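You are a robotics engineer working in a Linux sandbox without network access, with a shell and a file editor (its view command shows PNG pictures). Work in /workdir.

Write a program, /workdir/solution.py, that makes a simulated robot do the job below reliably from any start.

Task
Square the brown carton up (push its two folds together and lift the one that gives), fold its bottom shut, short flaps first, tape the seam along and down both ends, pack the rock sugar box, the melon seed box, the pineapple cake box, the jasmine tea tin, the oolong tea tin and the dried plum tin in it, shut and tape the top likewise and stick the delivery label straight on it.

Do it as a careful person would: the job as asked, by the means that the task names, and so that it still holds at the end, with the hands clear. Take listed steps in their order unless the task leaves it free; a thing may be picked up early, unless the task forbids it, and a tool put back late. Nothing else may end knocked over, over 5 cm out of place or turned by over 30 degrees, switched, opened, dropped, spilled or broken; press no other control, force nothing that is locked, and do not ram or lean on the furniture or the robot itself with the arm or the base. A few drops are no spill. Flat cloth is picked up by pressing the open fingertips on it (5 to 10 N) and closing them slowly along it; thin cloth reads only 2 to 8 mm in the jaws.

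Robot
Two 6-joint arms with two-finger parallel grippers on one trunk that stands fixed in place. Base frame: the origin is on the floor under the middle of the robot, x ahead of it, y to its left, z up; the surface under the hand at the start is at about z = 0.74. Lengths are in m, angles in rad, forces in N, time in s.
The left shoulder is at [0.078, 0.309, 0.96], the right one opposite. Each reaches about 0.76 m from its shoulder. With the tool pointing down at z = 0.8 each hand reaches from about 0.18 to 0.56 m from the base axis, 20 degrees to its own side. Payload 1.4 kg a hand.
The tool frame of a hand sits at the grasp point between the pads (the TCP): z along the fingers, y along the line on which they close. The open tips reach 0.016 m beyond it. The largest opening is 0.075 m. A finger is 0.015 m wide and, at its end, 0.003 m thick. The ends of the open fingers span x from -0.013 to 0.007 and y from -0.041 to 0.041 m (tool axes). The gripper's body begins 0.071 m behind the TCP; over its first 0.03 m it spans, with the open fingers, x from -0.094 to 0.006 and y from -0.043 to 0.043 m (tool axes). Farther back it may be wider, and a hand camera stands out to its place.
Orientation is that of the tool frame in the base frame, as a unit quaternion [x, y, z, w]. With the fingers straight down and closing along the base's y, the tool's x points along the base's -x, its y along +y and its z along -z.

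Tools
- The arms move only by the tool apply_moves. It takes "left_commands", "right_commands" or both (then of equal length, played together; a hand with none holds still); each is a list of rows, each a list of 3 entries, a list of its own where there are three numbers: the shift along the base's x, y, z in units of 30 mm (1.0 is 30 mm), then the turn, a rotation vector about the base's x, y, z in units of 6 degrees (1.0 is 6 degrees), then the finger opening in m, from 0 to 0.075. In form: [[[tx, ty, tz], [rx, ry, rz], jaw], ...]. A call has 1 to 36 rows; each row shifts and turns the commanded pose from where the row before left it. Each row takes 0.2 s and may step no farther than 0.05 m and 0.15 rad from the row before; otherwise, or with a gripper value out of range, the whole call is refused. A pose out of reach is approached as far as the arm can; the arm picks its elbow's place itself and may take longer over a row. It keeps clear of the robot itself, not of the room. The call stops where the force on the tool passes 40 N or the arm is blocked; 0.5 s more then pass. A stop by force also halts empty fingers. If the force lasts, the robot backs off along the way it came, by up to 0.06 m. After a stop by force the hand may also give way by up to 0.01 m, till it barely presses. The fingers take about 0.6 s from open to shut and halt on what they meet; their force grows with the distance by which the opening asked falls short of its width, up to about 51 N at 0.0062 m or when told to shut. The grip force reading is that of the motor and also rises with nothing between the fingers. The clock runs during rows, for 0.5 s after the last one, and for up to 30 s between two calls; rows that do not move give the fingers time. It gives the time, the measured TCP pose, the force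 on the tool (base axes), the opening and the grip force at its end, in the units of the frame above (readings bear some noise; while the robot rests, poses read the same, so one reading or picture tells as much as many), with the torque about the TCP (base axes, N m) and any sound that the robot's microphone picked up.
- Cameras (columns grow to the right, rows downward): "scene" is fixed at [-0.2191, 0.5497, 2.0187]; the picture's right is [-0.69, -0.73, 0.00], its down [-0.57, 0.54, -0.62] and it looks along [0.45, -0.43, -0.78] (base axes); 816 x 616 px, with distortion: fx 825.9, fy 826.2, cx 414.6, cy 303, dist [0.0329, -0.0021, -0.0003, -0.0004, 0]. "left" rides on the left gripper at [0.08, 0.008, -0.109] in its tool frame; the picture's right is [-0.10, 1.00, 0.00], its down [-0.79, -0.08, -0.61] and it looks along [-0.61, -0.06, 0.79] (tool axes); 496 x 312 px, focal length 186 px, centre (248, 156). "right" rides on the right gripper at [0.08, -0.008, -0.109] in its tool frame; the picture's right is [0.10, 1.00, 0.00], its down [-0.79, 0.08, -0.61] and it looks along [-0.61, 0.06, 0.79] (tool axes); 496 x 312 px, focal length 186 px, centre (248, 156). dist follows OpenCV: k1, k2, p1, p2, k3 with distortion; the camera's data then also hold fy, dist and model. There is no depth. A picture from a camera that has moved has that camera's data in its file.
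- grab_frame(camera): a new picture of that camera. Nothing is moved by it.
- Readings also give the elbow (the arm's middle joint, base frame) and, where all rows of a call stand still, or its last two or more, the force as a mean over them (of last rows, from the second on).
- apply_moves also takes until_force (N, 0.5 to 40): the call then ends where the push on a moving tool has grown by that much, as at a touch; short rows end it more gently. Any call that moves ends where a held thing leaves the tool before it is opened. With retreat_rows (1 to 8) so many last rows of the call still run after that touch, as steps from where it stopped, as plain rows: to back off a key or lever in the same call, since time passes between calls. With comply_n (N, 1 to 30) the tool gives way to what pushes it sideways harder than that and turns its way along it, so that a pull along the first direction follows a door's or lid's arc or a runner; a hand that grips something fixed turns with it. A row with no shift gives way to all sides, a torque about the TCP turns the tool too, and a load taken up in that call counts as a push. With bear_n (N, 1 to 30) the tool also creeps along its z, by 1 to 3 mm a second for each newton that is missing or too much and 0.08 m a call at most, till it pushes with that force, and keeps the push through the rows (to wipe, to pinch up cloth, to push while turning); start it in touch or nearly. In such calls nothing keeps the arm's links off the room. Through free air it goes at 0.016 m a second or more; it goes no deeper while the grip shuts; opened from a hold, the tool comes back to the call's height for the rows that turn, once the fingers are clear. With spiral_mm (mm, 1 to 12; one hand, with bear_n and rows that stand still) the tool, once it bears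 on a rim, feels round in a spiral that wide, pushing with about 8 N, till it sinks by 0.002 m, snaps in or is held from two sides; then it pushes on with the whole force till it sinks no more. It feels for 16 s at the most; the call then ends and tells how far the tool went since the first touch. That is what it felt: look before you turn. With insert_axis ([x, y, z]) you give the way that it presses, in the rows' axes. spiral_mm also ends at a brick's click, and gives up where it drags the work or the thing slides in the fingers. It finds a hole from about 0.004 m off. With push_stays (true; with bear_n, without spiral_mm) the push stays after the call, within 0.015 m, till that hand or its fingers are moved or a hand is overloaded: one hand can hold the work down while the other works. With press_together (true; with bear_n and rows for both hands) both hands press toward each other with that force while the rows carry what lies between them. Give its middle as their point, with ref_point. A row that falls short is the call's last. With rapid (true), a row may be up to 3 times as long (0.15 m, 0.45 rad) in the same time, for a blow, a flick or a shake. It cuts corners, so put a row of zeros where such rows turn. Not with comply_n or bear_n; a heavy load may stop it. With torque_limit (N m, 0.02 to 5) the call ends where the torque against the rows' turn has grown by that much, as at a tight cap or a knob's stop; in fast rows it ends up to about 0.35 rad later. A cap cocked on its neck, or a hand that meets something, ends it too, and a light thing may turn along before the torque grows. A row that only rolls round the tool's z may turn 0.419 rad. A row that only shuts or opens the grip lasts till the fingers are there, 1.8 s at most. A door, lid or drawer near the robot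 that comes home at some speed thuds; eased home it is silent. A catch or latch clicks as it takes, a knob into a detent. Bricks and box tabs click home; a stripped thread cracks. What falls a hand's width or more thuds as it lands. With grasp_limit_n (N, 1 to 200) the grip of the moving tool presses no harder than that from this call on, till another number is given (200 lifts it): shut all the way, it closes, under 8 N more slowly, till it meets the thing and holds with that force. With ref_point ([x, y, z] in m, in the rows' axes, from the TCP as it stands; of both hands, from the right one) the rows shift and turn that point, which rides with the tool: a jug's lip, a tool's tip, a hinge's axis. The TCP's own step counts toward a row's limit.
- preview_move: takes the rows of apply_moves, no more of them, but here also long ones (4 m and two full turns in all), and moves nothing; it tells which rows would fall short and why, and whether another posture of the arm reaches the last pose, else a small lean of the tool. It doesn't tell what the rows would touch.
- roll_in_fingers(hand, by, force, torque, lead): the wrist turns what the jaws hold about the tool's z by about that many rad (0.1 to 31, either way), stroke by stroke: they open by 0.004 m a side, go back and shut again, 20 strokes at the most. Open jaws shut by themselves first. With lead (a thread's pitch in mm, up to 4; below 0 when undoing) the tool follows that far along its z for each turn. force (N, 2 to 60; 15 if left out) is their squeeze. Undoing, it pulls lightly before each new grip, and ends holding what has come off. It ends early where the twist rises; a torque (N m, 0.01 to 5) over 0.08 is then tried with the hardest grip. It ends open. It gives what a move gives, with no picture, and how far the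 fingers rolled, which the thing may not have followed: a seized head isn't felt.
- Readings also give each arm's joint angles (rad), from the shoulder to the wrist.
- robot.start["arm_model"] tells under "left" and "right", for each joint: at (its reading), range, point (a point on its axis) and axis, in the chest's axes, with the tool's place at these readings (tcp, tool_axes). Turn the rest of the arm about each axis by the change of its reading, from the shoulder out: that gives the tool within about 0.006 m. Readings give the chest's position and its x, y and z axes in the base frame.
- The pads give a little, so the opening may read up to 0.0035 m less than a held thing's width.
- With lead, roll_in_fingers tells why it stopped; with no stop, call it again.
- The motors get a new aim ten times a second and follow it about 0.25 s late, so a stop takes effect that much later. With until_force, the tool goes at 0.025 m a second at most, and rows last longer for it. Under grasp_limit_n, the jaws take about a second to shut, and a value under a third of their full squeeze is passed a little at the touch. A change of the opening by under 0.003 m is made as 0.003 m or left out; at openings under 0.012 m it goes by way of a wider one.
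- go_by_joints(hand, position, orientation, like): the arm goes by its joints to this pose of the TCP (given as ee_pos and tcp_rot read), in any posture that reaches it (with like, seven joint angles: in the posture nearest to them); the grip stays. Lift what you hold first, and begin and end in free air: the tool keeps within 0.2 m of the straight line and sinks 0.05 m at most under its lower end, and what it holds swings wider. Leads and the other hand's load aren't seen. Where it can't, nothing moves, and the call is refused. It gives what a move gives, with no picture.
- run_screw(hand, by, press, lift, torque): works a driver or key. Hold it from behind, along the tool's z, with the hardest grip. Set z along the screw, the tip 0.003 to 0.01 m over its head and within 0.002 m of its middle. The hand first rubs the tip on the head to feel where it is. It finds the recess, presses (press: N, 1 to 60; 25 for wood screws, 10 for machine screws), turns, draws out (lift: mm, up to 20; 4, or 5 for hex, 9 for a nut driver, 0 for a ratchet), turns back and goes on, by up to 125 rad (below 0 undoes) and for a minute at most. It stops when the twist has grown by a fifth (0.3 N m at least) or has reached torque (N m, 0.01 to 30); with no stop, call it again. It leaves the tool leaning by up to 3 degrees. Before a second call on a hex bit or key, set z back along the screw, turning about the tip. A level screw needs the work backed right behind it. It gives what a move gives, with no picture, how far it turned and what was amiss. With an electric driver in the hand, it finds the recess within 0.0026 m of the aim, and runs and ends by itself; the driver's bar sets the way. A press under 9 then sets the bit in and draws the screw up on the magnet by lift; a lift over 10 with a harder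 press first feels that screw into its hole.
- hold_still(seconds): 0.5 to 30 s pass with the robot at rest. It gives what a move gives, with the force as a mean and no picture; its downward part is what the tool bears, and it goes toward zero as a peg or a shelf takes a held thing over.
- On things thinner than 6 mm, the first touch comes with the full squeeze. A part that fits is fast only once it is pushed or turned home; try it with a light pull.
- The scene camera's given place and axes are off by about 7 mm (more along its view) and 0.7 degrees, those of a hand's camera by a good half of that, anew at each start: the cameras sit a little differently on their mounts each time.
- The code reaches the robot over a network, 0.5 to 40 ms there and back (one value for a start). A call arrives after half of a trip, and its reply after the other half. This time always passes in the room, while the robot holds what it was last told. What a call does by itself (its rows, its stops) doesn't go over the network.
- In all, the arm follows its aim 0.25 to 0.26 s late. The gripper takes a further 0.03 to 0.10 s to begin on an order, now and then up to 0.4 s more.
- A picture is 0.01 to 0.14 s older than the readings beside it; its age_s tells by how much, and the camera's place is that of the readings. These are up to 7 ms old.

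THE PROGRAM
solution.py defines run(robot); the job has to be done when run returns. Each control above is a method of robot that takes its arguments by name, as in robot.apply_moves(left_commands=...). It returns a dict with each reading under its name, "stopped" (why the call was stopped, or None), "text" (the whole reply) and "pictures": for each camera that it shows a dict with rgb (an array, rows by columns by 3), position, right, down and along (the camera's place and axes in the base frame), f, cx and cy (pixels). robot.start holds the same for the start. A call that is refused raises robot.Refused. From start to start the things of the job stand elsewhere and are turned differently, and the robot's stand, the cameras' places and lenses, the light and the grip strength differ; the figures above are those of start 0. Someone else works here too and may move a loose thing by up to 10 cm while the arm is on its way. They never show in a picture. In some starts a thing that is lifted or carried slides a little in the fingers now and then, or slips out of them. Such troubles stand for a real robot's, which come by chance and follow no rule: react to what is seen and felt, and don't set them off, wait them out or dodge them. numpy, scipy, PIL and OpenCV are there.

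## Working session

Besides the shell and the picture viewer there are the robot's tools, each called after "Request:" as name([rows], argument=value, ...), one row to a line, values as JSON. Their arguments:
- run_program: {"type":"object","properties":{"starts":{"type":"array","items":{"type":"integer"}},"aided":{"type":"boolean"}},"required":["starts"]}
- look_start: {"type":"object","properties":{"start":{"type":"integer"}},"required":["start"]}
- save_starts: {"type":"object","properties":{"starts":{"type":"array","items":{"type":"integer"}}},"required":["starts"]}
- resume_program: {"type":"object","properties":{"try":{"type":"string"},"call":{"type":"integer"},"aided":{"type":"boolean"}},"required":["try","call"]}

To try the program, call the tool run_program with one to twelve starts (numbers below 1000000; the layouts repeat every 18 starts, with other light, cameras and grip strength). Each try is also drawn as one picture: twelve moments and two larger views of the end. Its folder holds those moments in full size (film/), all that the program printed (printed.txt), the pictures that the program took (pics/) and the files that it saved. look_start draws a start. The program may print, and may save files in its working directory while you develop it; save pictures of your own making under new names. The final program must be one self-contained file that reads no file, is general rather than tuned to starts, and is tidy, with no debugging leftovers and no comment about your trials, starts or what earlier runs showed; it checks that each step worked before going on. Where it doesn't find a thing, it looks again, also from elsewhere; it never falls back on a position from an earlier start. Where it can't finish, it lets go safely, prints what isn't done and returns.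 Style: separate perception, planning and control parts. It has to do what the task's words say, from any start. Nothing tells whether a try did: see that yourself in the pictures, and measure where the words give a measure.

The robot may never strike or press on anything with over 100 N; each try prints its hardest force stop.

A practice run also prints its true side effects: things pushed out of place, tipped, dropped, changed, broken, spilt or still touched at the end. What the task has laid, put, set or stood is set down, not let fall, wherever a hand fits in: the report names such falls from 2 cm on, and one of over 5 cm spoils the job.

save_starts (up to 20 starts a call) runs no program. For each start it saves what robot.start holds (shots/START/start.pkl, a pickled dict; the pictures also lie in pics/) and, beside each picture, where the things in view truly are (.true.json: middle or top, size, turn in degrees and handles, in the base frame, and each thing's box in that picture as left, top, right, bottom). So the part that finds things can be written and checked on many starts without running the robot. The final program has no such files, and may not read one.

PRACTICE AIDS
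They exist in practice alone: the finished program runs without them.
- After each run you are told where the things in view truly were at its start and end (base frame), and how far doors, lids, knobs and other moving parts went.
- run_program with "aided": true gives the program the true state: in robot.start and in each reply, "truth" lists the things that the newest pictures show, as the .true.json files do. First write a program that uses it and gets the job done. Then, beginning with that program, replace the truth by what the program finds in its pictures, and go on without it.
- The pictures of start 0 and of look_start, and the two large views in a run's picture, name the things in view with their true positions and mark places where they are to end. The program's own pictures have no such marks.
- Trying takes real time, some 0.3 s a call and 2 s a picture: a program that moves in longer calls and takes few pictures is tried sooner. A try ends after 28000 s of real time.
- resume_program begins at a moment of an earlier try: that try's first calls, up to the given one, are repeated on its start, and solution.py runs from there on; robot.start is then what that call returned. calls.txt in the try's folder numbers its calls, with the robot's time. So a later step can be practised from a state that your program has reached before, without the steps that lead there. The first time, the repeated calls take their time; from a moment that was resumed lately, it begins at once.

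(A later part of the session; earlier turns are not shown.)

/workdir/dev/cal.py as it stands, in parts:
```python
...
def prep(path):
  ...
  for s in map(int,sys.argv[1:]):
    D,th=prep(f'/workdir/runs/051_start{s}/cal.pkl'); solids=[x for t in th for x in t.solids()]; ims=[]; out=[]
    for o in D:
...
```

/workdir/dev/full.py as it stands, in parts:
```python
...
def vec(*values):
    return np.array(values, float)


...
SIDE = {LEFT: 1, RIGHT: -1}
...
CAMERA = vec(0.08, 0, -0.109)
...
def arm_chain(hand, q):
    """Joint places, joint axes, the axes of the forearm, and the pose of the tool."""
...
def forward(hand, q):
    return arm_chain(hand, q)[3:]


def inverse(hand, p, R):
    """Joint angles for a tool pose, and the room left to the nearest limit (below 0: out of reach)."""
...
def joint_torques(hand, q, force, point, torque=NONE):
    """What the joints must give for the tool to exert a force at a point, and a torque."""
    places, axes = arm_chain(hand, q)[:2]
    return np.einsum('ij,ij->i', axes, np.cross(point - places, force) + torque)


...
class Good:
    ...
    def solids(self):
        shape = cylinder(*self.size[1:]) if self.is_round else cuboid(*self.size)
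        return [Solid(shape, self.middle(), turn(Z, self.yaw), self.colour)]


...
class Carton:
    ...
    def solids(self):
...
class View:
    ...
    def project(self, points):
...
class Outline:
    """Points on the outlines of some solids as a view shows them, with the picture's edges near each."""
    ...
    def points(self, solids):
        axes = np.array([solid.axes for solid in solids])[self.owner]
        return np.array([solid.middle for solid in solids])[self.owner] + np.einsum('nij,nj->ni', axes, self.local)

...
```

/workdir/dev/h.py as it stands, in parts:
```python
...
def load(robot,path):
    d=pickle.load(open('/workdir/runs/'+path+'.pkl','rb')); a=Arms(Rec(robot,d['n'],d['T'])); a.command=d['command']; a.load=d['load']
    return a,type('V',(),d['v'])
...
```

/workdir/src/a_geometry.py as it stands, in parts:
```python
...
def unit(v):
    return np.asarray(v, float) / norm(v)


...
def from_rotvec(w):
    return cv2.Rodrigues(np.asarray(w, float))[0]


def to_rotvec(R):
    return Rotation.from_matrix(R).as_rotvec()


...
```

```bash
cd /workdir; ls /tmp/cal*.pkl; cat runs/051_start0/solution.py; cat > dev/cal2.py <<'E'
import sys; sys.path.insert(0,'/workdir/dev')
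from h import *
from scipy.optimize import least_squares
for s in (0,3,8):
    D=pickle.load(open(f'/tmp/cal{s}.pkl','rb'))
    for hand in SIDE:
        O=[o for o in D if o['cam']==hand and o['share']>0.55 and o['n']>60]
        def res(x,mode):
            r=[]
            for o in O:
                q=o['q']; p,R=o['pose']
                p0,R0=forward(hand,q)
                tau=joint_torques(hand,q,9.81*0.8*Z,p0+R0@vec(-0.03,0,-0.1))
                dq=x[:6]+(x[12:18]*tau if mode>=1 else 0)+(x[18:24]*np.tanh(tau/0.03) if mode>=2 else 0)
                p1,R1=forward(hand,q+dq)
                Em=R1@from_rotvec(x[9:12])@R1.T
                # camera displaced: about camera
                E=Em@R1@R0.T
                cam_pred=p+(p1-p0)+R1@(CAMERA+x[6:9])
                Eo=from_rotvec(o['x'][3:]); cam_obs=p+o['x'][:3]+Eo@R@CAMERA
                # compare at a point 0.3 ahead of the camera too
                r+=list((cam_pred-cam_obs)/0.002)+list(to_rotvec(E@Eo.T)/0.006)
            return np.concatenate([r,x[:6]/0.05,x[6:9]/0.004,x[9:12]/0.007,x[12:18]/0.03,x[18:24]/0.02])
        for mode in (0,1,2):
            f=least_squares(res,np.zeros(24),args=(mode,),loss='soft_l1'); x=f.x; r=f.fun[:-24].reshape(-1,6)
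            print(s,hand,len(O),mode,'rms mm',(np.sqrt((r[:,:3]**2).mean(0))*2).round(1),'deg',np.degrees(np.sqrt((r[:,3:]**2).mean(0))*0.006).round(2),'dq',np.degrees(x[:6]).round(1),'m',(x[6:9]*1e3).round(1),np.degrees(x[9:12]).round(1), *([np.degrees(x[12:18]).round(1)] if mode else []),*([np.degrees(x[18:]).round(1)] if mode>1 else []))
E
python3 dev/cal2.py
```

```text
/tmp/cal0.pkl
/tmp/cal3.pkl
/tmp/cal8.pkl
import sys; sys.path.insert(0,'/workdir/dev')
from h import *
def run(robot):
    a=Arms(Rec(robot)); rng=np.random.default_rng(1)
    keep=[standing_block(vec(0.5,-0.1),(0.9,1.4,0.09)),standing_block(vec(0.95,-0.1),(0.5,1.4,0.35))]
    park(a,'left',keep); park(a,'right',keep); out=[]
    def shot(c):
        r=a.robot.grab_frame(camera=c); out.append(dict(cam=c,pic=r['pictures'][c],truth=r['truth'],q={h:a.joints(h) for h in SIDE},pose={h:a.pose(h) for h in SIDE},cmd=dict(a.command)))
    shot('scene'); T=a.robot.T
    M=np.mean([t['centre'] for k,t in T.items() if k.endswith((' box',' tin'))],0)+vec(0,-0.08,0)
    for h in SIDE:
        n=0
        while n<26:
            R=aim(rng.uniform(-110,110),rng.uniform(10,100),rng.uniform(-100,100)); p=vec(rng.uniform(0.2,0.6),rng.uniform(-0.45,0.35),rng.uniform(0.85,1.05))
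            q,room=inverse(h,p,R)
            if room<0.08: continue
            d=R.T@(M-p)-CAMERA; al=d@vec(-0.61,0,0.79); dn=d@vec(-0.79,0,-0.61)
            if al<0.1 or norm(d)>0.5 or abs(d[1]/al)>0.7 or not -0.6<dn/al<-0.1: continue
            if Space(h,keep,a.balls(OTHER[h])).clearance(q,OPEN)<0.01: continue
            travel(a,h,Waypoint(p,R,OPEN),keep); a.grip(h,OPEN); shot(h); n+=1
        park(a,h,keep)
    pickle.dump(out,open('cal.pkl','wb'))
0 left 25 0 rms mm [1.7 1.9 2.9] deg [0.3  0.38 0.28] dq [-0.2 -0.1  0.4  0.2  0.7  2.9] m [ 3.8  0.2 -2.7] [-0.2  0.3 -0. ]
0 left 25 1 rms mm [1.7 1.9 2.8] deg [0.3  0.29 0.3 ] dq [-0.1 -0.8  0.9  0.   0.7  3. ] m [ 3.7  0.3 -2.3] [-0.1  0.3 -0. ] [-0.  -0.2  0.2 -0.8  0.7  0.9]
0 left 25 2 rms mm [1.7 2.  2.8] deg [0.3  0.27 0.29] dq [-0.2 -0.7  0.8 -0.1  0.7  2.9] m [ 3.8  0.3 -2.4] [-0.2  0.3 -0. ] [-0.  -0.2  0.2 -0.5  1.1  0.5] [ 0.   0.1 -0.1 -0.2 -0.1  0.1]
0 right 25 0 rms mm [3.8 4.2 4. ] deg [0.66 0.5  0.52] dq [ 1.   0.9 -2.   2.4  2.7  0.6] m [-3.8  1.4  1.5] [-0.2  0.3 -0. ]
0 right 25 1 rms mm [3.9 4.2 4. ] deg [0.57 0.4  0.51] dq [ 1.   0.2 -2.2  2.3  2.9  0.6] m [-3.7  1.4  2.5] [-0.2  0.3 -0. ] [-0.  -0.2 -0.1 -0.9 -1.6  1.6]
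0 right 25 2 rms mm [3.9 4.3 4. ] deg [0.55 0.42 0.48] dq [ 1.   0.1 -2.   2.2  2.9  0.7] m [-3.8  1.3  2.5] [-0.2  0.3 -0. ] [-0.  -0.2 -0.1 -0.8 -1.  -0.2] [-0.  -0.   0.3 -0.1 -0.2  0.3]
3 left 24 0 rms mm [4.  3.8 5.4] deg [0.47 0.55 0.43] dq [-1.   2.6 -2.8  4.7  0.3 -1. ] m [1.4 2.  0.6] [ 0.1  0.2 -0. ]
3 left 24 1 rms mm [3.7 3.9 3.8] deg [0.62 0.46 0.42] dq [-1.1  3.4 -6.2  4.9  0.2 -1. ] m [1.5 1.5 0.8] [-0.   0.3 -0. ] [-0.   0.3 -1.4  0.7  0.6  0.5]
3 left 24 2 rms mm [3.7 3.9 3.7] deg [0.65 0.42 0.42] dq [-1.1  3.2 -5.8  4.8  0.2 -1.1] m [1.5 1.6 0.7] [-0.   0.3 -0. ] [-0.   0.3 -1.5  1.   1.  -0.2] [ 0.  -0.4  0.4 -0.2 -0.1  0.1]
3 right 26 0 rms mm [5.8 4.1 6.5] deg [0.57 0.64 0.59] dq [ 0.2 -1.4  2.1 -3.1 -1.5  0.3] m [-6.5  0.8 -8. ] [-0.2  0.4 -0. ]
3 right 26 1 rms mm [5.5 4.6 4.7] deg [0.49 0.67 0.51] dq [ 0.1 -2.8  7.6 -3.5 -1.6  0.3] m [-6.5  1.6 -7.4] [-0.   0.5 -0. ] [ 0.  -0.4  2.6 -3.  -0.2  3.9]
3 right 26 2 rms mm [5.4 4.7 4.7] deg [0.49 0.7  0.47] dq [ 0.1 -2.6  7.1 -3.6 -1.6  0.4] m [-6.5  1.5 -7.6] [-0.   0.5 -0. ] [-0.  -0.4  2.6 -2.6 -0.3  0.5] [-0.   0.3 -0.5 -0.2  0.   0.4]
8 left 24 0 rms mm [2.6 1.7 3. ] deg [0.3  0.34 0.29] dq [ 1.  -0.4  0.5 -1.6  1.   1.3] m [-2.4 -0.7 -3.1] [ 0.2 -0.2 -0. ]
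8 left 24 1 rms mm [2.3 2.  2.2] deg [0.3  0.26 0.27] dq [ 1.  -1.6  3.3 -2.1  1.   1.3] m [-2.6 -0.8 -2.5] [ 0.2 -0.2 -0. ] [-0.  -0.3  1.2 -1.6 -0.1  2.4]
8 left 24 2 rms mm [2.2 2.  2.2] deg [0.29 0.27 0.26] dq [ 1.  -1.4  3.  -2.1  1.   1.3] m [-2.7 -0.8 -2.5] [ 0.2 -0.2 -0. ] [-0.  -0.4  1.2 -1.7 -0.2  0.8] [ 0.   0.2 -0.3  0.   0.   0.2]
8 right 26 0 rms mm [2.6 2.9 2.8] deg [0.42 0.45 0.48] dq [-0.7  0.8 -1.2  2.1 -1.  -2. ] m [-1.1 -5.9  6.5] [-0.   0.4  0. ]
8 right 26 1 rms mm [2.7 2.8 2.7] deg [0.36 0.39 0.48] dq [-0.6  0.7 -1.8  2.  -1.  -1.9] m [-1.1 -6.   7.1] [-0.   0.4  0. ] [ 0.  -0.  -0.3 -0.7  0.8  1.4]
8 right 26 2 rms mm [2.7 2.8 2.7] deg [0.33 0.39 0.47] dq [-0.6  0.6 -1.5  2.  -1.  -1.9] m [-1.2 -5.9  7. ] [-0.   0.4  0. ] [ 0.  -0.  -0.3 -0.6  0.4 -0.1] [-0.  -0.1  0.2 -0.1  0.1  0.3]
```

```bash
cd /workdir; cat > dev/cal3.py <<'E'
import sys; sys.path.insert(0,'/workdir/dev')
from cal import *
from scipy.optimize import least_squares
def gen(hand,q,x):
    # x: 6 offsets, 6 mount, 6 flex, 6 backlash(gravity sign), 6x3 link shifts, 6x3 tilts
    places,axes,_,p,R=arm_chain(hand,q)
    tau=joint_torques(hand,q,9.81*0.8*Z,p+R@vec(-0.03,0,-0.1))
    tau[1:3]+=joint_torques(hand,q,9.81*1.2*Z,places[3])[1:3]; tau[1]+=joint_torques(hand,q,9.81*1.5*Z,places[2])[1]
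    p1,R1=forward(hand,q+x[:6]+x[12:18]*tau+x[18:24]*np.tanh(tau/0.03))
    pl=arm_chain(hand,q+x[:6])[0]
    p1=p1+x[24:27]+x[27]*unit(pl[2]-pl[1])+x[28]*unit(pl[3]-pl[2])+x[29]*unit(pl[4]-pl[3])
    return p1,R1,p,R
for s in (0,3,8):
    D,th=prep(f'/workdir/runs/051_start{s}/cal.pkl'); solids=[x for t in th for x in t.solids()]
    F=pickle.load(open(f'/tmp/cal{s}.pkl','rb'))
    for hand in SIDE:
        data=[]
        for o,f in zip(D,F):
            if o['cam']!=hand or f['share']<0.55 or f['n']<60: continue
            v=o['view']; p,R=f['pose']; E=from_rotvec(f['x'][3:]); w=replace(v,position=p+f['x'][:3]+E@(v.position-p),axes=E@v.axes)
            ol=Outline(w,solids,3); k=(ol.weights[:,0]>0.5)&(np.abs(ol.offsets[:,0])<2.5)
            data.append((v,o['q'][hand],ol.points(solids)[k],(ol.pixels+ol.normals*ol.offsets[:,:1])[k],ol.normals[k],np.array([solids[i].colour for i in ol.owner[k]]),ol.offsets[k,0]))
        def res(x,sp):
            x=x*sp; r=[]
            for v,q,P,px,n,c,_ in data:
                p1,R1,p,R=gen(hand,q,x); E=R1@R.T
                w=replace(v,position=p1+E@(v.position-p)+R1@x[6:9],axes=R1@from_rotvec(x[9:12])@R.T@v.axes,focal=v.focal*(1+x[30]),centre=v.centre+x[31:33])
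                r.append(((w.project(P)-px)*n).sum(1))
            return np.concatenate(r+[3*x/np.maximum(sp,1e-12)])
        al=np.concatenate([d[6] for d in data]); cs=np.concatenate([d[5] for d in data])
        print(s,hand,'free rms',al.std().round(2),'bias',{c:al[cs==c].mean().round(2) for c in set(cs)})
        for name,on in (('off',()),('flex',(1,)),('lash',(2,)),('link',(3,)),('lens',(4,))):
            sp=np.concatenate([[0.05]*6,[0.004]*3,[0.007]*3,vec(.01,.01,.01,.03,.03,.03)*(1 in on),np.full(6,0.02)*(2 in on),np.full(6,0.005)*(3 in on),vec(0.02,2,2)*(4 in on)])
            f=least_squares(res,np.zeros(33),args=(sp,),loss='soft_l1',max_nfev=12); x=f.x*sp
            extra={'off':[],'flex':np.degrees(x[12:18]),'lash':np.degrees(x[18:24]),'link':x[24:30]*1e3,'lens':x[30:]*vec(100,1,1)}[name]
            print('  ',name,f.fun[:-33].std().round(2),np.degrees(x[:6]).round(1),(x[6:9]*1e3).round(1),np.degrees(x[9:12]).round(1),np.round(extra,2))
E
time python3 dev/cal3.py
```

```text
0 left free rms 0.65 bias {np.str_('blue'): np.float64(-0.29), np.str_('brown'): np.float64(-0.54), np.str_('green'): np.float64(-0.38), np.str_('white'): np.float64(0.27), np.str_('yellow'): np.float64(-0.18), np.str_('red'): np.float64(-0.58), np.str_('purple'): np.float64(-0.58), np.str_('orange'): np.float64(-0.22)}
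   off 1.23 [-0.4  0.3 -0.1  0.4  0.3  3.1] [ 3.3  1.3 -4.8] [-0.1  0.4 -0. ] []
   flex 1.16 [-0.5  0.  -0.3  0.4  0.2  3. ] [ 3.8  1.  -3.2] [-0.1  0.4 -0. ] [-0.   -0.02 -0.01 -0.54  0.16  0.35]
   lash 1.19 [-0.5  0.3 -0.2  0.4  0.2  3. ] [ 3.7  1.1 -4.4] [-0.1  0.3 -0. ] [-0.   -0.05  0.03 -0.13  0.07 -0.05]
   link 1.01 [0.  0.3 0.  0.4 0.2 3.3] [ 4.5  1.3 -4. ] [-0.1  0.1 -0. ] [ 6.65  1.95 -2.73  0.48 -2.95 -2.18]
   lens 1.22 [-0.5  0.3 -0.2  0.4  0.3  3.1] [ 2.8  1.4 -4.1] [-0.1 -0.  -0. ] [-0.61  0.53  1.47]
0 right free rms 0.79 bias {np.str_('blue'): np.float64(-0.39), np.str_('brown'): np.float64(-0.46), np.str_('green'): np.float64(-0.4), np.str_('white'): np.float64(0.54), np.str_('yellow'): np.float64(-0.18), np.str_('red'): np.float64(-0.77), np.str_('purple'): np.float64(-0.76), np.str_('orange'): np.float64(-0.57)}
   off 1.33 [ 0.6  0.4 -0.5  0.8  2.2  0.1] [-6.3  1.3 -3.4] [-0.2  0.5 -0. ] []
   flex 1.25 [ 0.6  0.3 -0.4  1.3  2.2  0.1] [-5.8  1.5 -0.3] [-0.1  0.5 -0. ] [ 0.   -0.02  0.14 -0.9  -0.6   0.72]
   lash 1.27 [ 0.6  0.5 -0.8  1.1  2.2  0.1] [-5.9  1.1 -2.1] [-0.2  0.5 -0. ] [-0.   -0.05  0.1  -0.2  -0.06  0.06]
   link 1.26 [ 0.6  0.8 -0.6  0.8  2.2  0.1] [-6.4  1.6 -4.1] [-0.1  0.4 -0. ] [ 3.65  2.43 -0.38 -0.18 -1.63 -1.63]
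   lens 1.31 [ 0.6  0.5 -0.5  0.8  2.2  0.1] [-7.1  0.9 -1.5] [-0.1  0.4 -0. ] [-0.7  -0.68 -0.16]
3 left free rms 0.68 bias {np.str_('blue'): np.float64(-0.4), np.str_('brown'): np.float64(-0.46), np.str_('green'): np.float64(-0.69), np.str_('white'): np.float64(0.54), np.str_('yellow'): np.float64(-0.22), np.str_('red'): np.float64(-0.85), np.str_('purple'): np.float64(-0.78), np.str_('orange'): np.float64(-0.18)}
   off 2.56 [-1.4  0.9 -0.7  3.5  0.3 -0.8] [ 0.6  2.  -0.8] [0.3 0.5 0. ] []
   flex 1.86 [-1.5  2.9 -3.8  5.1  0.1 -1. ] [2.5 1.7 2.5] [0.1 0.2 0. ] [ 0.    0.11 -0.12 -0.68  0.57  1.09]
   lash 2.21 [-1.5  1.3 -0.7  3.3  0.1 -0.9] [-1.2  0.9  0. ] [0.  0.6 0. ] [-0.    0.36  0.09 -0.41  0.21  0.38]
   link 1.02 [-0.1  0.8 -0.5  4.4 -0.  -0.1] [ 2.5 -0.1 -3.5] [-0.   0.1  0. ] [21.14  0.31 -4.41 -1.22 -2.87 -3.06]
   lens 2.54 [-1.4  0.9 -0.8  3.6  0.3 -0.6] [-1.4  4.1  1.8] [0.1 0.  0. ] [-1.25  2.17  1.24]
3 right free rms 0.71 bias {np.str_('blue'): np.float64(-0.46), np.str_('brown'): np.float64(-0.48), np.str_('green'): np.float64(-0.7), np.str_('white'): np.float64(0.57), np.str_('yellow'): np.float64(-0.17), np.str_('red'): np.float64(-0.74), np.str_('purple'): np.float64(-0.8), np.str_('orange'): np.float64(-0.32)}
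   off 2.05 [-0.4  0.1  0.5 -2.3 -2.8 -0.1] [-2.3 -0.6 -9. ] [ 0.1 -0.5 -0. ] []
   flex 1.36 [-0.5 -3.7  2.9 -3.7 -3.  -0.2] [-6.3  1.5 -5.6] [ 0.5  0.2 -0. ] [-0.   -0.17 -0.05 -0.44 -1.6  -3.06]
   lash 1.86 [-0.5 -0.7  0.8 -2.5 -2.9 -0.2] [-2.7  0.1 -8.8] [ 0.2 -0.4 -0. ] [ 0.   -0.46 -0.1   0.11 -0.12 -0.26]
   link 1.17 [-0.8  0.7  0.6 -4.  -3.  -0.3] [-6.6  1.  -5.6] [ 0.3  0.2 -0. ] [-9.49 -3.17  4.34 -0.21 -2.64 -2.31]
   lens 2.02 [-0.4  0.2  0.4 -2.3 -2.8 -0.1] [ -1.1  -0.3 -11.8] [ 0.  -0.8 -0. ] [0.92 0.45 1.4 ]
8 left free rms 0.7 bias {np.str_('blue'): np.float64(-0.35), np.str_('brown'): np.float64(-0.39), np.str_('green'): np.float64(-0.8), np.str_('white'): np.float64(0.66), np.str_('yellow'): np.float64(-0.14), np.str_('red'): np.float64(-0.83), np.str_('purple'): np.float64(-0.64), np.str_('orange'): np.float64(-0.49)}
   off 1.15 [ 0.5  0.6 -0.7 -0.9  0.3  1.2] [-0.4 -0.8 -3.6] [ 0.1 -0.5  0. ] []
   flex 0.95 [ 0.4 -1.2  2.2 -2.2  0.2  1.1] [-3.9 -0.3 -4.3] [ 0.2 -0.  -0. ] [ 0.   -0.08  0.2  -0.18 -0.15  2.32]
   lash 1.06 [ 0.4  0.1 -0.5 -1.   0.2  1.1] [-0.8 -0.7 -3.6] [ 0.1 -0.4  0. ] [ 0.   -0.33  0.07  0.01 -0.06  0.01]
   link 0.99 [ 0.4  0.8  1.2 -3.3  0.3  1.1] [-2.3 -0.4 -3.4] [ 0.2 -0.2 -0. ] [-1.46  0.97 11.23 -1.17 -2.49  1.45]
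   lens 1.15 [ 0.5  0.6 -0.7 -0.9  0.3  1.2] [-0.2 -1.1 -4.2] [ 0.2 -0.7  0. ] [-0.   -0.39  0.97]
8 right free rms 0.79 bias {np.str_('blue'): np.float64(-0.25), np.str_('brown'): np.float64(-0.4), np.str_('green'): np.float64(-0.79), np.str_('white'): np.float64(0.58), np.str_('yellow'): np.float64(-0.17), np.str_('red'): np.float64(-0.99), np.str_('purple'): np.float64(-0.85), np.str_('orange'): np.float64(-0.47)}
   off 1.82 [-1.5  0.5 -0.5  1.5 -1.9 -2.4] [ 2.4 -3.2  5.3] [ 0.3 -0.2 -0. ] []
   flex 1.66 [-1.4  1.  -0.   1.9 -1.8 -2.3] [ 2.8 -4.3  6.6] [ 0.2 -0.2 -0. ] [-0.    0.01  0.26 -0.98  0.89  0.83]
   lash 1.67 [-1.4  0.9 -0.6  1.5 -1.8 -2.4] [ 3.  -4.5  6.2] [ 0.1 -0.3 -0. ] [-0.    0.26  0.09 -0.17  0.13 -0.11]
   link 1.2 [-0.6  0.6  0.3  0.9 -1.9 -1.8] [ 3.  -2.3  3.8] [ 0.4 -0.1  0. ] [12.08 -1.68  0.09 -1.52 -3.77 -3.18]
   lens 1.78 [-1.5  0.5 -0.7  1.6 -1.9 -2.3] [ 3.3 -5.   2.9] [ 0.5 -0.7 -0. ] [ 0.51 -1.86  2.14]
real	2m0.628s
user	2m22.995s
sys	0m0.380s
```

```bash
cd /workdir; python3 - <<'E'
s=open('dev/cal3.py').read()
s=s.replace("(('off',()),('flex',(1,)),('lash',(2,)),('link',(3,)),('lens',(4,)))","(('base',()),('flex',(1,)),('lash',(2,)),('link',(3,)))")
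s=s.replace("np.full(6,0.005)*(3 in on)","[0.012]*3,np.full(3,0.005)*(3 in on)")
s=s.replace("{'off':[],","{'base':[],").replace("'link':x[24:30]*1e3","'link':x[27:30]*1e3").replace("np.round(extra,2))","(x[24:27]*1e3).round(1),np.round(extra,2))")
s=s.replace("r.append(((w.project(P)-px)*n).sum(1))","r.append(((w.project(P)-px)*n).sum(1)-np.where(c=='white',-0.55,0.5))")
s=s.replace("print(s,hand,'free rms',al.std().round(2),'bias',{c:al[cs==c].mean().round(2) for c in set(cs)})","print(s,hand)")
s=s.replace("            print('  ',name,","            if name=='base': print('    TCP err at home', ((gen(hand,D[0]['q'][hand],x)[0]-gen(hand,D[0]['q'][hand],x)[2])*1e3).round(),'mean',(np.mean([gen(hand,d[1],x)[0]-gen(hand,d[1],x)[2] for d in data],0)*1e3).round(),'down',[((lambda g:g[0]-g[2])(gen(hand,inverse(hand,vec(0.38,0.15*SIDE[hand],0.82),aim(0,90))[0],x))*1e3).round()])\n            print('  ',name,")
open('dev/cal3.py','w').write(s)
E
time python3 dev/cal3.py
```

```text
0 left
    TCP err at home [ 6.  1. -1.] mean [ 2.  3. -1.] down [array([1., 2., 0.])]
   base 1.06 [0.  0.3 0.4 0.2 0.2 3.3] [ 5.   1.3 -3.8] [-0.1  0.1 -0. ] [4.8 3.  3. ] []
   flex 0.95 [ 0.1 -1.8  1.2  0.2  0.2  3.3] [ 4.5  1.3 -1.9] [-0.   0.2 -0. ] [ 7.   2.1 -1.2] [ 0.   -0.09  0.01 -0.6  -0.63 -0.36]
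   lash 1.02 [-0.   0.3  0.4 -0.1  0.1  3.3] [ 5.6  0.8 -2.4] [-0.2  0.  -0. ] [4.7 3.7 4.3] [-0.   -0.04 -0.06 -0.16 -0.02 -0.08]
   link 0.98 [ 0.   0.1 -0.   0.5  0.2  3.3] [ 4.5  1.5 -3.8] [-0.1  0.1 -0. ] [ 7.7  1.5 -4.6] [-0.24 -3.8  -2.69]
0 right
    TCP err at home [-0. -1. -1.] mean [ 1. -0. -2.] down [array([-0., -2., -1.])]
   base 1.19 [ 0.6  0.5 -0.   0.6  2.2  0.2] [-6.1  2.1 -3.4] [-0.1  0.4 -0. ] [2.1 2.2 2. ] []
   flex 1.18 [ 0.6 -1.   0.4  0.8  2.2  0.2] [-5.9  2.  -0.7] [-0.   0.4 -0. ] [4.5 3.8 0.2] [ 0.   -0.07 -0.02 -0.67 -1.14  0.77]
   lash 1.15 [ 0.5  0.5 -0.1  0.7  2.2  0.1] [-5.6  2.  -1.9] [-0.   0.4 -0. ] [1.7 2.6 3.2] [ 0.   -0.08  0.02 -0.14 -0.12  0.02]
   link 1.21 [ 0.6  0.6 -0.5  0.9  2.2  0.2] [-6.2  1.5 -4.1] [-0.1  0.4 -0. ] [ 4.9  3.4 -2.4] [-1.07 -2.73 -1.8 ]
3 left
    TCP err at home [  6.  -7. -10.] mean [ 8. 10. -9.] down [array([ 3.,  9., -1.])]
   base 1.04 [-0.1  0.6 -0.2  4.5  0.  -0. ] [ 3.2 -0.1 -3.7] [-0.  0.  0.] [19.7  1.2 -1.8] []
   flex 0.96 [-0.1 -0.7  0.2  4.2 -0.  -0.1] [ 2.2 -0.1 -3.3] [-0.   0.2  0. ] [21.4  0.5 -3.2] [-0.   -0.07 -0.06 -0.34 -0.03  0.17]
   lash 0.98 [-0.1  0.7  0.1  4.  -0.  -0.1] [ 3.2 -0.7 -1.9] [-0.1  0.   0. ] [19.2  1.9  0.9] [ 0.    0.03 -0.01 -0.21 -0.03  0.05]
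   link 0.95 [-0.1  0.6 -0.3  4.3 -0.  -0.1] [ 2.3  0.1 -3.6] [0.  0.1 0. ] [22.1 -0.4 -5.2] [-2.21 -3.78 -3.34]
3 right
    TCP err at home [ 5. -9.  8.] mean [-4.  3.  3.] down [array([-2.,  2.,  0.])]
   base 1.15 [-0.8  0.4  0.8 -3.9 -2.9 -0.3] [-5.9  1.6 -4.7] [ 0.4  0.1 -0. ] [-10.6  -5.    6.6] []
   flex 1.03 [-0.8 -1.3  2.6 -3.3 -2.9 -0.3] [-6.4  1.4 -2.9] [ 0.4  0.2 -0. ] [-9.3 -2.7  2.3] [ 0.   -0.08  0.31 -1.01 -0.72 -0.03]
   lash 1.1 [-0.8  0.5  0.8 -4.1 -2.9 -0.3] [-5.8  1.1 -3.4] [ 0.3  0.1 -0. ] [-11.4  -4.3   9.1] [-0.    0.02 -0.1  -0.14 -0.1   0.05]
   link 1.08 [-0.8  0.6  0.7 -4.  -3.  -0.3] [-6.3  1.2 -5.4] [ 0.3  0.1 -0. ] [-8.7 -3.   3.2] [-0.79 -3.33 -2.2 ]
8 left
    TCP err at home [8. 7. 8.] mean [ 0. -4.  4.] down [array([ 0., -2.,  1.])]
   base 0.95 [ 0.5  0.9  0.7 -2.8  0.3  1.1] [-1.5 -0.5 -1. ] [ 0.2 -0.3 -0. ] [-3.6  2.8 10. ] []
   flex 0.86 [ 0.4 -1.2  2.  -2.8  0.2  1.1] [-3.1 -0.4 -1.5] [ 0.2 -0.1 -0. ] [-0.8  0.1  5.2] [-0.   -0.08  0.05 -0.26 -0.63  1.31]
   lash 0.9 [ 0.4  0.5  0.7 -2.8  0.3  1.1] [-1.5 -0.5 -0.9] [ 0.2 -0.3 -0. ] [-3.3  2.1  9.6] [ 0.   -0.19 -0.09 -0.11 -0.05  0.05]
   link 0.91 [ 0.5  0.6  1.3 -3.3  0.3  1.1] [-2.3 -0.6 -3.3] [ 0.2 -0.2  0. ] [-0.6  0.4 10.1] [-1.78 -3.22  1.15]
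8 right
    TCP err at home [ 8.  0. -4.] mean [ 4. -6. -2.] down [array([ 1., -6.,  1.])]
   base 1.27 [-0.6  0.3  0.8  0.9 -1.9 -1.9] [ 3.3 -2.7  3.9] [ 0.3 -0.2  0. ] [10.  -3.3  3.2] []
   flex 1.14 [-0.5 -1.5  0.9  1.1 -1.9 -1.8] [ 3.  -2.6  5.4] [ 0.4 -0.1 -0. ] [11.8 -1.7 -0.3] [ 0.   -0.09 -0.06 -0.64 -0.14 -2.78]
   lash 1.22 [-0.6  0.5  0.6  0.7 -1.9 -1.8] [ 3.7 -3.3  5.5] [ 0.3 -0.2  0. ] [ 9.3 -3.3  5.3] [ 0.    0.05 -0.09 -0.14 -0.02 -0.05]
   link 1.14 [-0.5  0.4  0.3  0.9 -1.9 -1.8] [ 3.3 -2.4  3.8] [ 0.4 -0.2  0. ] [12.7 -1.4 -1.2] [-1.87 -4.53 -3.29]
real	1m35.455s
user	1m55.475s
sys	0m0.401s
```

```bash
cd /workdir
cat dev/lay.py; python3 - <<'E'
import json,glob
d=json.load(open(glob.glob('/workdir/shots/3/pics/*scene.true.json')[0]))
print(type(d)); 
for t in (d if isinstance(d,list) else d['things']): print(t)
E
```

```text
from lib import *
import json,glob
import cv2
ims=[]
for s in range(18):
    T={}
    for f in glob.glob(f'/workdir/shots/{s}/pics/*.true.json'):
        for t in json.load(open(f))['things']: T[t['name']]=t
    pic=loadpic(f'/workdir/shots/{s}/pics/000_scene')
    res=0.004; im=ortho(pic,V(0.5,-0.15,TABLE),-Y,-X,300,200,res)[:,:,::-1].copy()
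    im=(255*(im/255.)**0.7).astype(np.uint8)
    def px(p): return (int(150-(p[1]+0.15)/res),int(100-(p[0]-0.5)/res))
    for k,t in T.items():
        if 'size' in t and 'centre' in t:
            e=hd(t['yaw']); f=np.cross(Z,e); c=V(*t['centre']); a,b=t['size'][0]/2,t['size'][1]/2
            if k=='brown carton': c=c+0.075*e; a,b=0.185,0.125
            cv2.polylines(im,[np.array([px(c+i*a*e+j*b*f) for i,j in ((1,1),(1,-1),(-1,-1),(-1,1))])],True,(0,255,255),1)
    for x in (0.2,0.4,0.6,0.8): cv2.line(im,px((x,0.45)),px((x,0.42)),(0,0,255))
    for y in (0.3,0,-0.3,-0.6): cv2.line(im,px((0.1,y)),px((0.13,y)),(0,0,255))
    c=T.get('brown carton',{'centre':[0,0],'yaw':0}); cv2.putText(im,f"{s} {c['centre'][0]:.2f},{c['centre'][1]:.2f} {c['yaw']:.0f}",(2,12),0,0.45,(255,255,255),1); ims.append(im)
cv2.imwrite('/workdir/v/a.png',np.vstack([np.hstack(ims[i:i+6]) for i in (0,6,12)]))
<class 'dict'>
{'name': 'brown carton', 'centre': [0.397, -0.243, 0.742], 'size': [0.22, 0.101, 0.004], 'yaw': -83.0, 'tilt': 0, 'foot_top_z': [0.74, 0.743]}
{'name': 'rock sugar box', 'centre': [0.328, 0.072, 0.758], 'size': [0.048, 0.066, 0.036], 'yaw': -166.0, 'tilt': 0, 'foot_top_z': [0.74, 0.776], 'box': [328, 324, 369, 357]}
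{'name': 'brown carton inside', 'top': [0.353, -0.249, 0.818], 'size': [0.208, 0.138], 'yaw': -83.0}
{'name': 'melon seed box', 'centre': [0.606, 0.113, 0.759], 'size': [0.05, 0.068, 0.038], 'yaw': 10.0, 'tilt': 0, 'foot_top_z': [0.74, 0.778], 'box': [317, 185, 357, 218]}
{'name': 'pineapple cake box', 'centre': [0.278, 0.156, 0.755], 'size': [0.05, 0.062, 0.03], 'yaw': 96.0, 'tilt': 0, 'foot_top_z': [0.74, 0.77], 'box': [288, 347, 318, 383]}
{'name': 'jasmine tea tin', 'centre': [0.472, 0.11, 0.76], 'size': [0.052, 0.052, 0.04], 'yaw': -86.0, 'tilt': 0, 'foot_top_z': [0.74, 0.78], 'box': [319, 251, 349, 282]}
{'name': 'oolong tea tin', 'centre': [0.4, -0.057, 0.76], 'size': [0.052, 0.052, 0.04], 'yaw': 161.0, 'tilt': 0, 'foot_top_z': [0.74, 0.78], 'box': [405, 291, 432, 321]}
{'name': 'dried plum tin', 'centre': [0.507, 0.021, 0.757], 'size': [0.05, 0.05, 0.034], 'yaw': -114.0, 'tilt': 0, 'foot_top_z': [0.74, 0.774], 'box': [367, 237, 394, 266]}
{'name': 'delivery label', 'centre': [0.669, -0.084, 0.815], 'size': [0.076, 0.114, 0.0], 'yaw': -70.0, 'tilt': 0, 'foot_top_z': [0.814, 0.816], 'box': [410, 132, 467, 197]}
{'name': 'brown carton left bottom flap', 'centre': [0.308, -0.219, 0.748], 'handles': [[0.282, -0.247, 0.749]], 'moves': 'turns', 'axis': [0.12, -0.99, 0.03], 'pivot': [0.346, -0.214, 0.748], 'now': 0.0, 'shut_open': [90.0, 0.0], 'box': [461, 337, 540, 381]}
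{'name': 'brown carton front bottom flap', 'centre': [0.309, -0.254, 0.742], 'handles': [[0.275, -0.223, 0.742]], 'moves': 'turns', 'axis': [-0.12, 0.99, 0.0], 'pivot': [0.346, -0.25, 0.742], 'now': 0.0, 'shut_open': [90.0, 0.0], 'box': [461, 343, 569, 384]}
{'name': 'brown carton left wall', 'centre': [0.392, -0.209, 0.748], 'moves': 'turns', 'axis': [-0.99, -0.12, 0.0], 'pivot': [0.402, -0.283, 0.749], 'now': 2.0, 'shut_open': [90.0, 0.0], 'box': [454, 291, 516, 342]}
{'name': 'brown carton back bottom flap', 'centre': [0.327, -0.403, 0.751], 'handles': [[0.302, -0.442, 0.751]], 'moves': 'turns', 'axis': [0.12, -0.99, 0.0], 'pivot': [0.365, -0.398, 0.751], 'now': 0.0, 'shut_open': [90.0, 0.0], 'box': [539, 329, 657, 377]}
{'name': 'brown carton left top flap', 'centre': [0.477, -0.198, 0.748], 'handles': [[0.506, -0.194, 0.748]], 'moves': 'turns', 'axis': [-0.12, 0.99, -0.03], 'pivot': [0.439, -0.203, 0.748], 'now': 0.0, 'shut_open': [90.0, 0.0], 'box': [453, 251, 529, 294]}
{'name': 'brown carton front top flap', 'centre': [0.485, -0.233, 0.742], 'handles': [[0.514, -0.229, 0.742]], 'moves': 'turns', 'axis': [0.12, -0.99, 0.0], 'pivot': [0.447, -0.237, 0.742], 'now': 0.0, 'shut_open': [90.0, 0.0], 'box': [453, 250, 531, 288]}
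{'name': 'brown carton back wall', 'centre': [0.415, -0.392, 0.751], 'moves': 'turns', 'axis': [-0.99, -0.12, 0.0], 'pivot': [0.429, -0.501, 0.749], 'now': 178.0, 'shut_open': [90.0, 0.0], 'box': [606, 277, 652, 331]}
```

```bash
cd /workdir/dev; python3 lay.py
```

```text
(no output)
```

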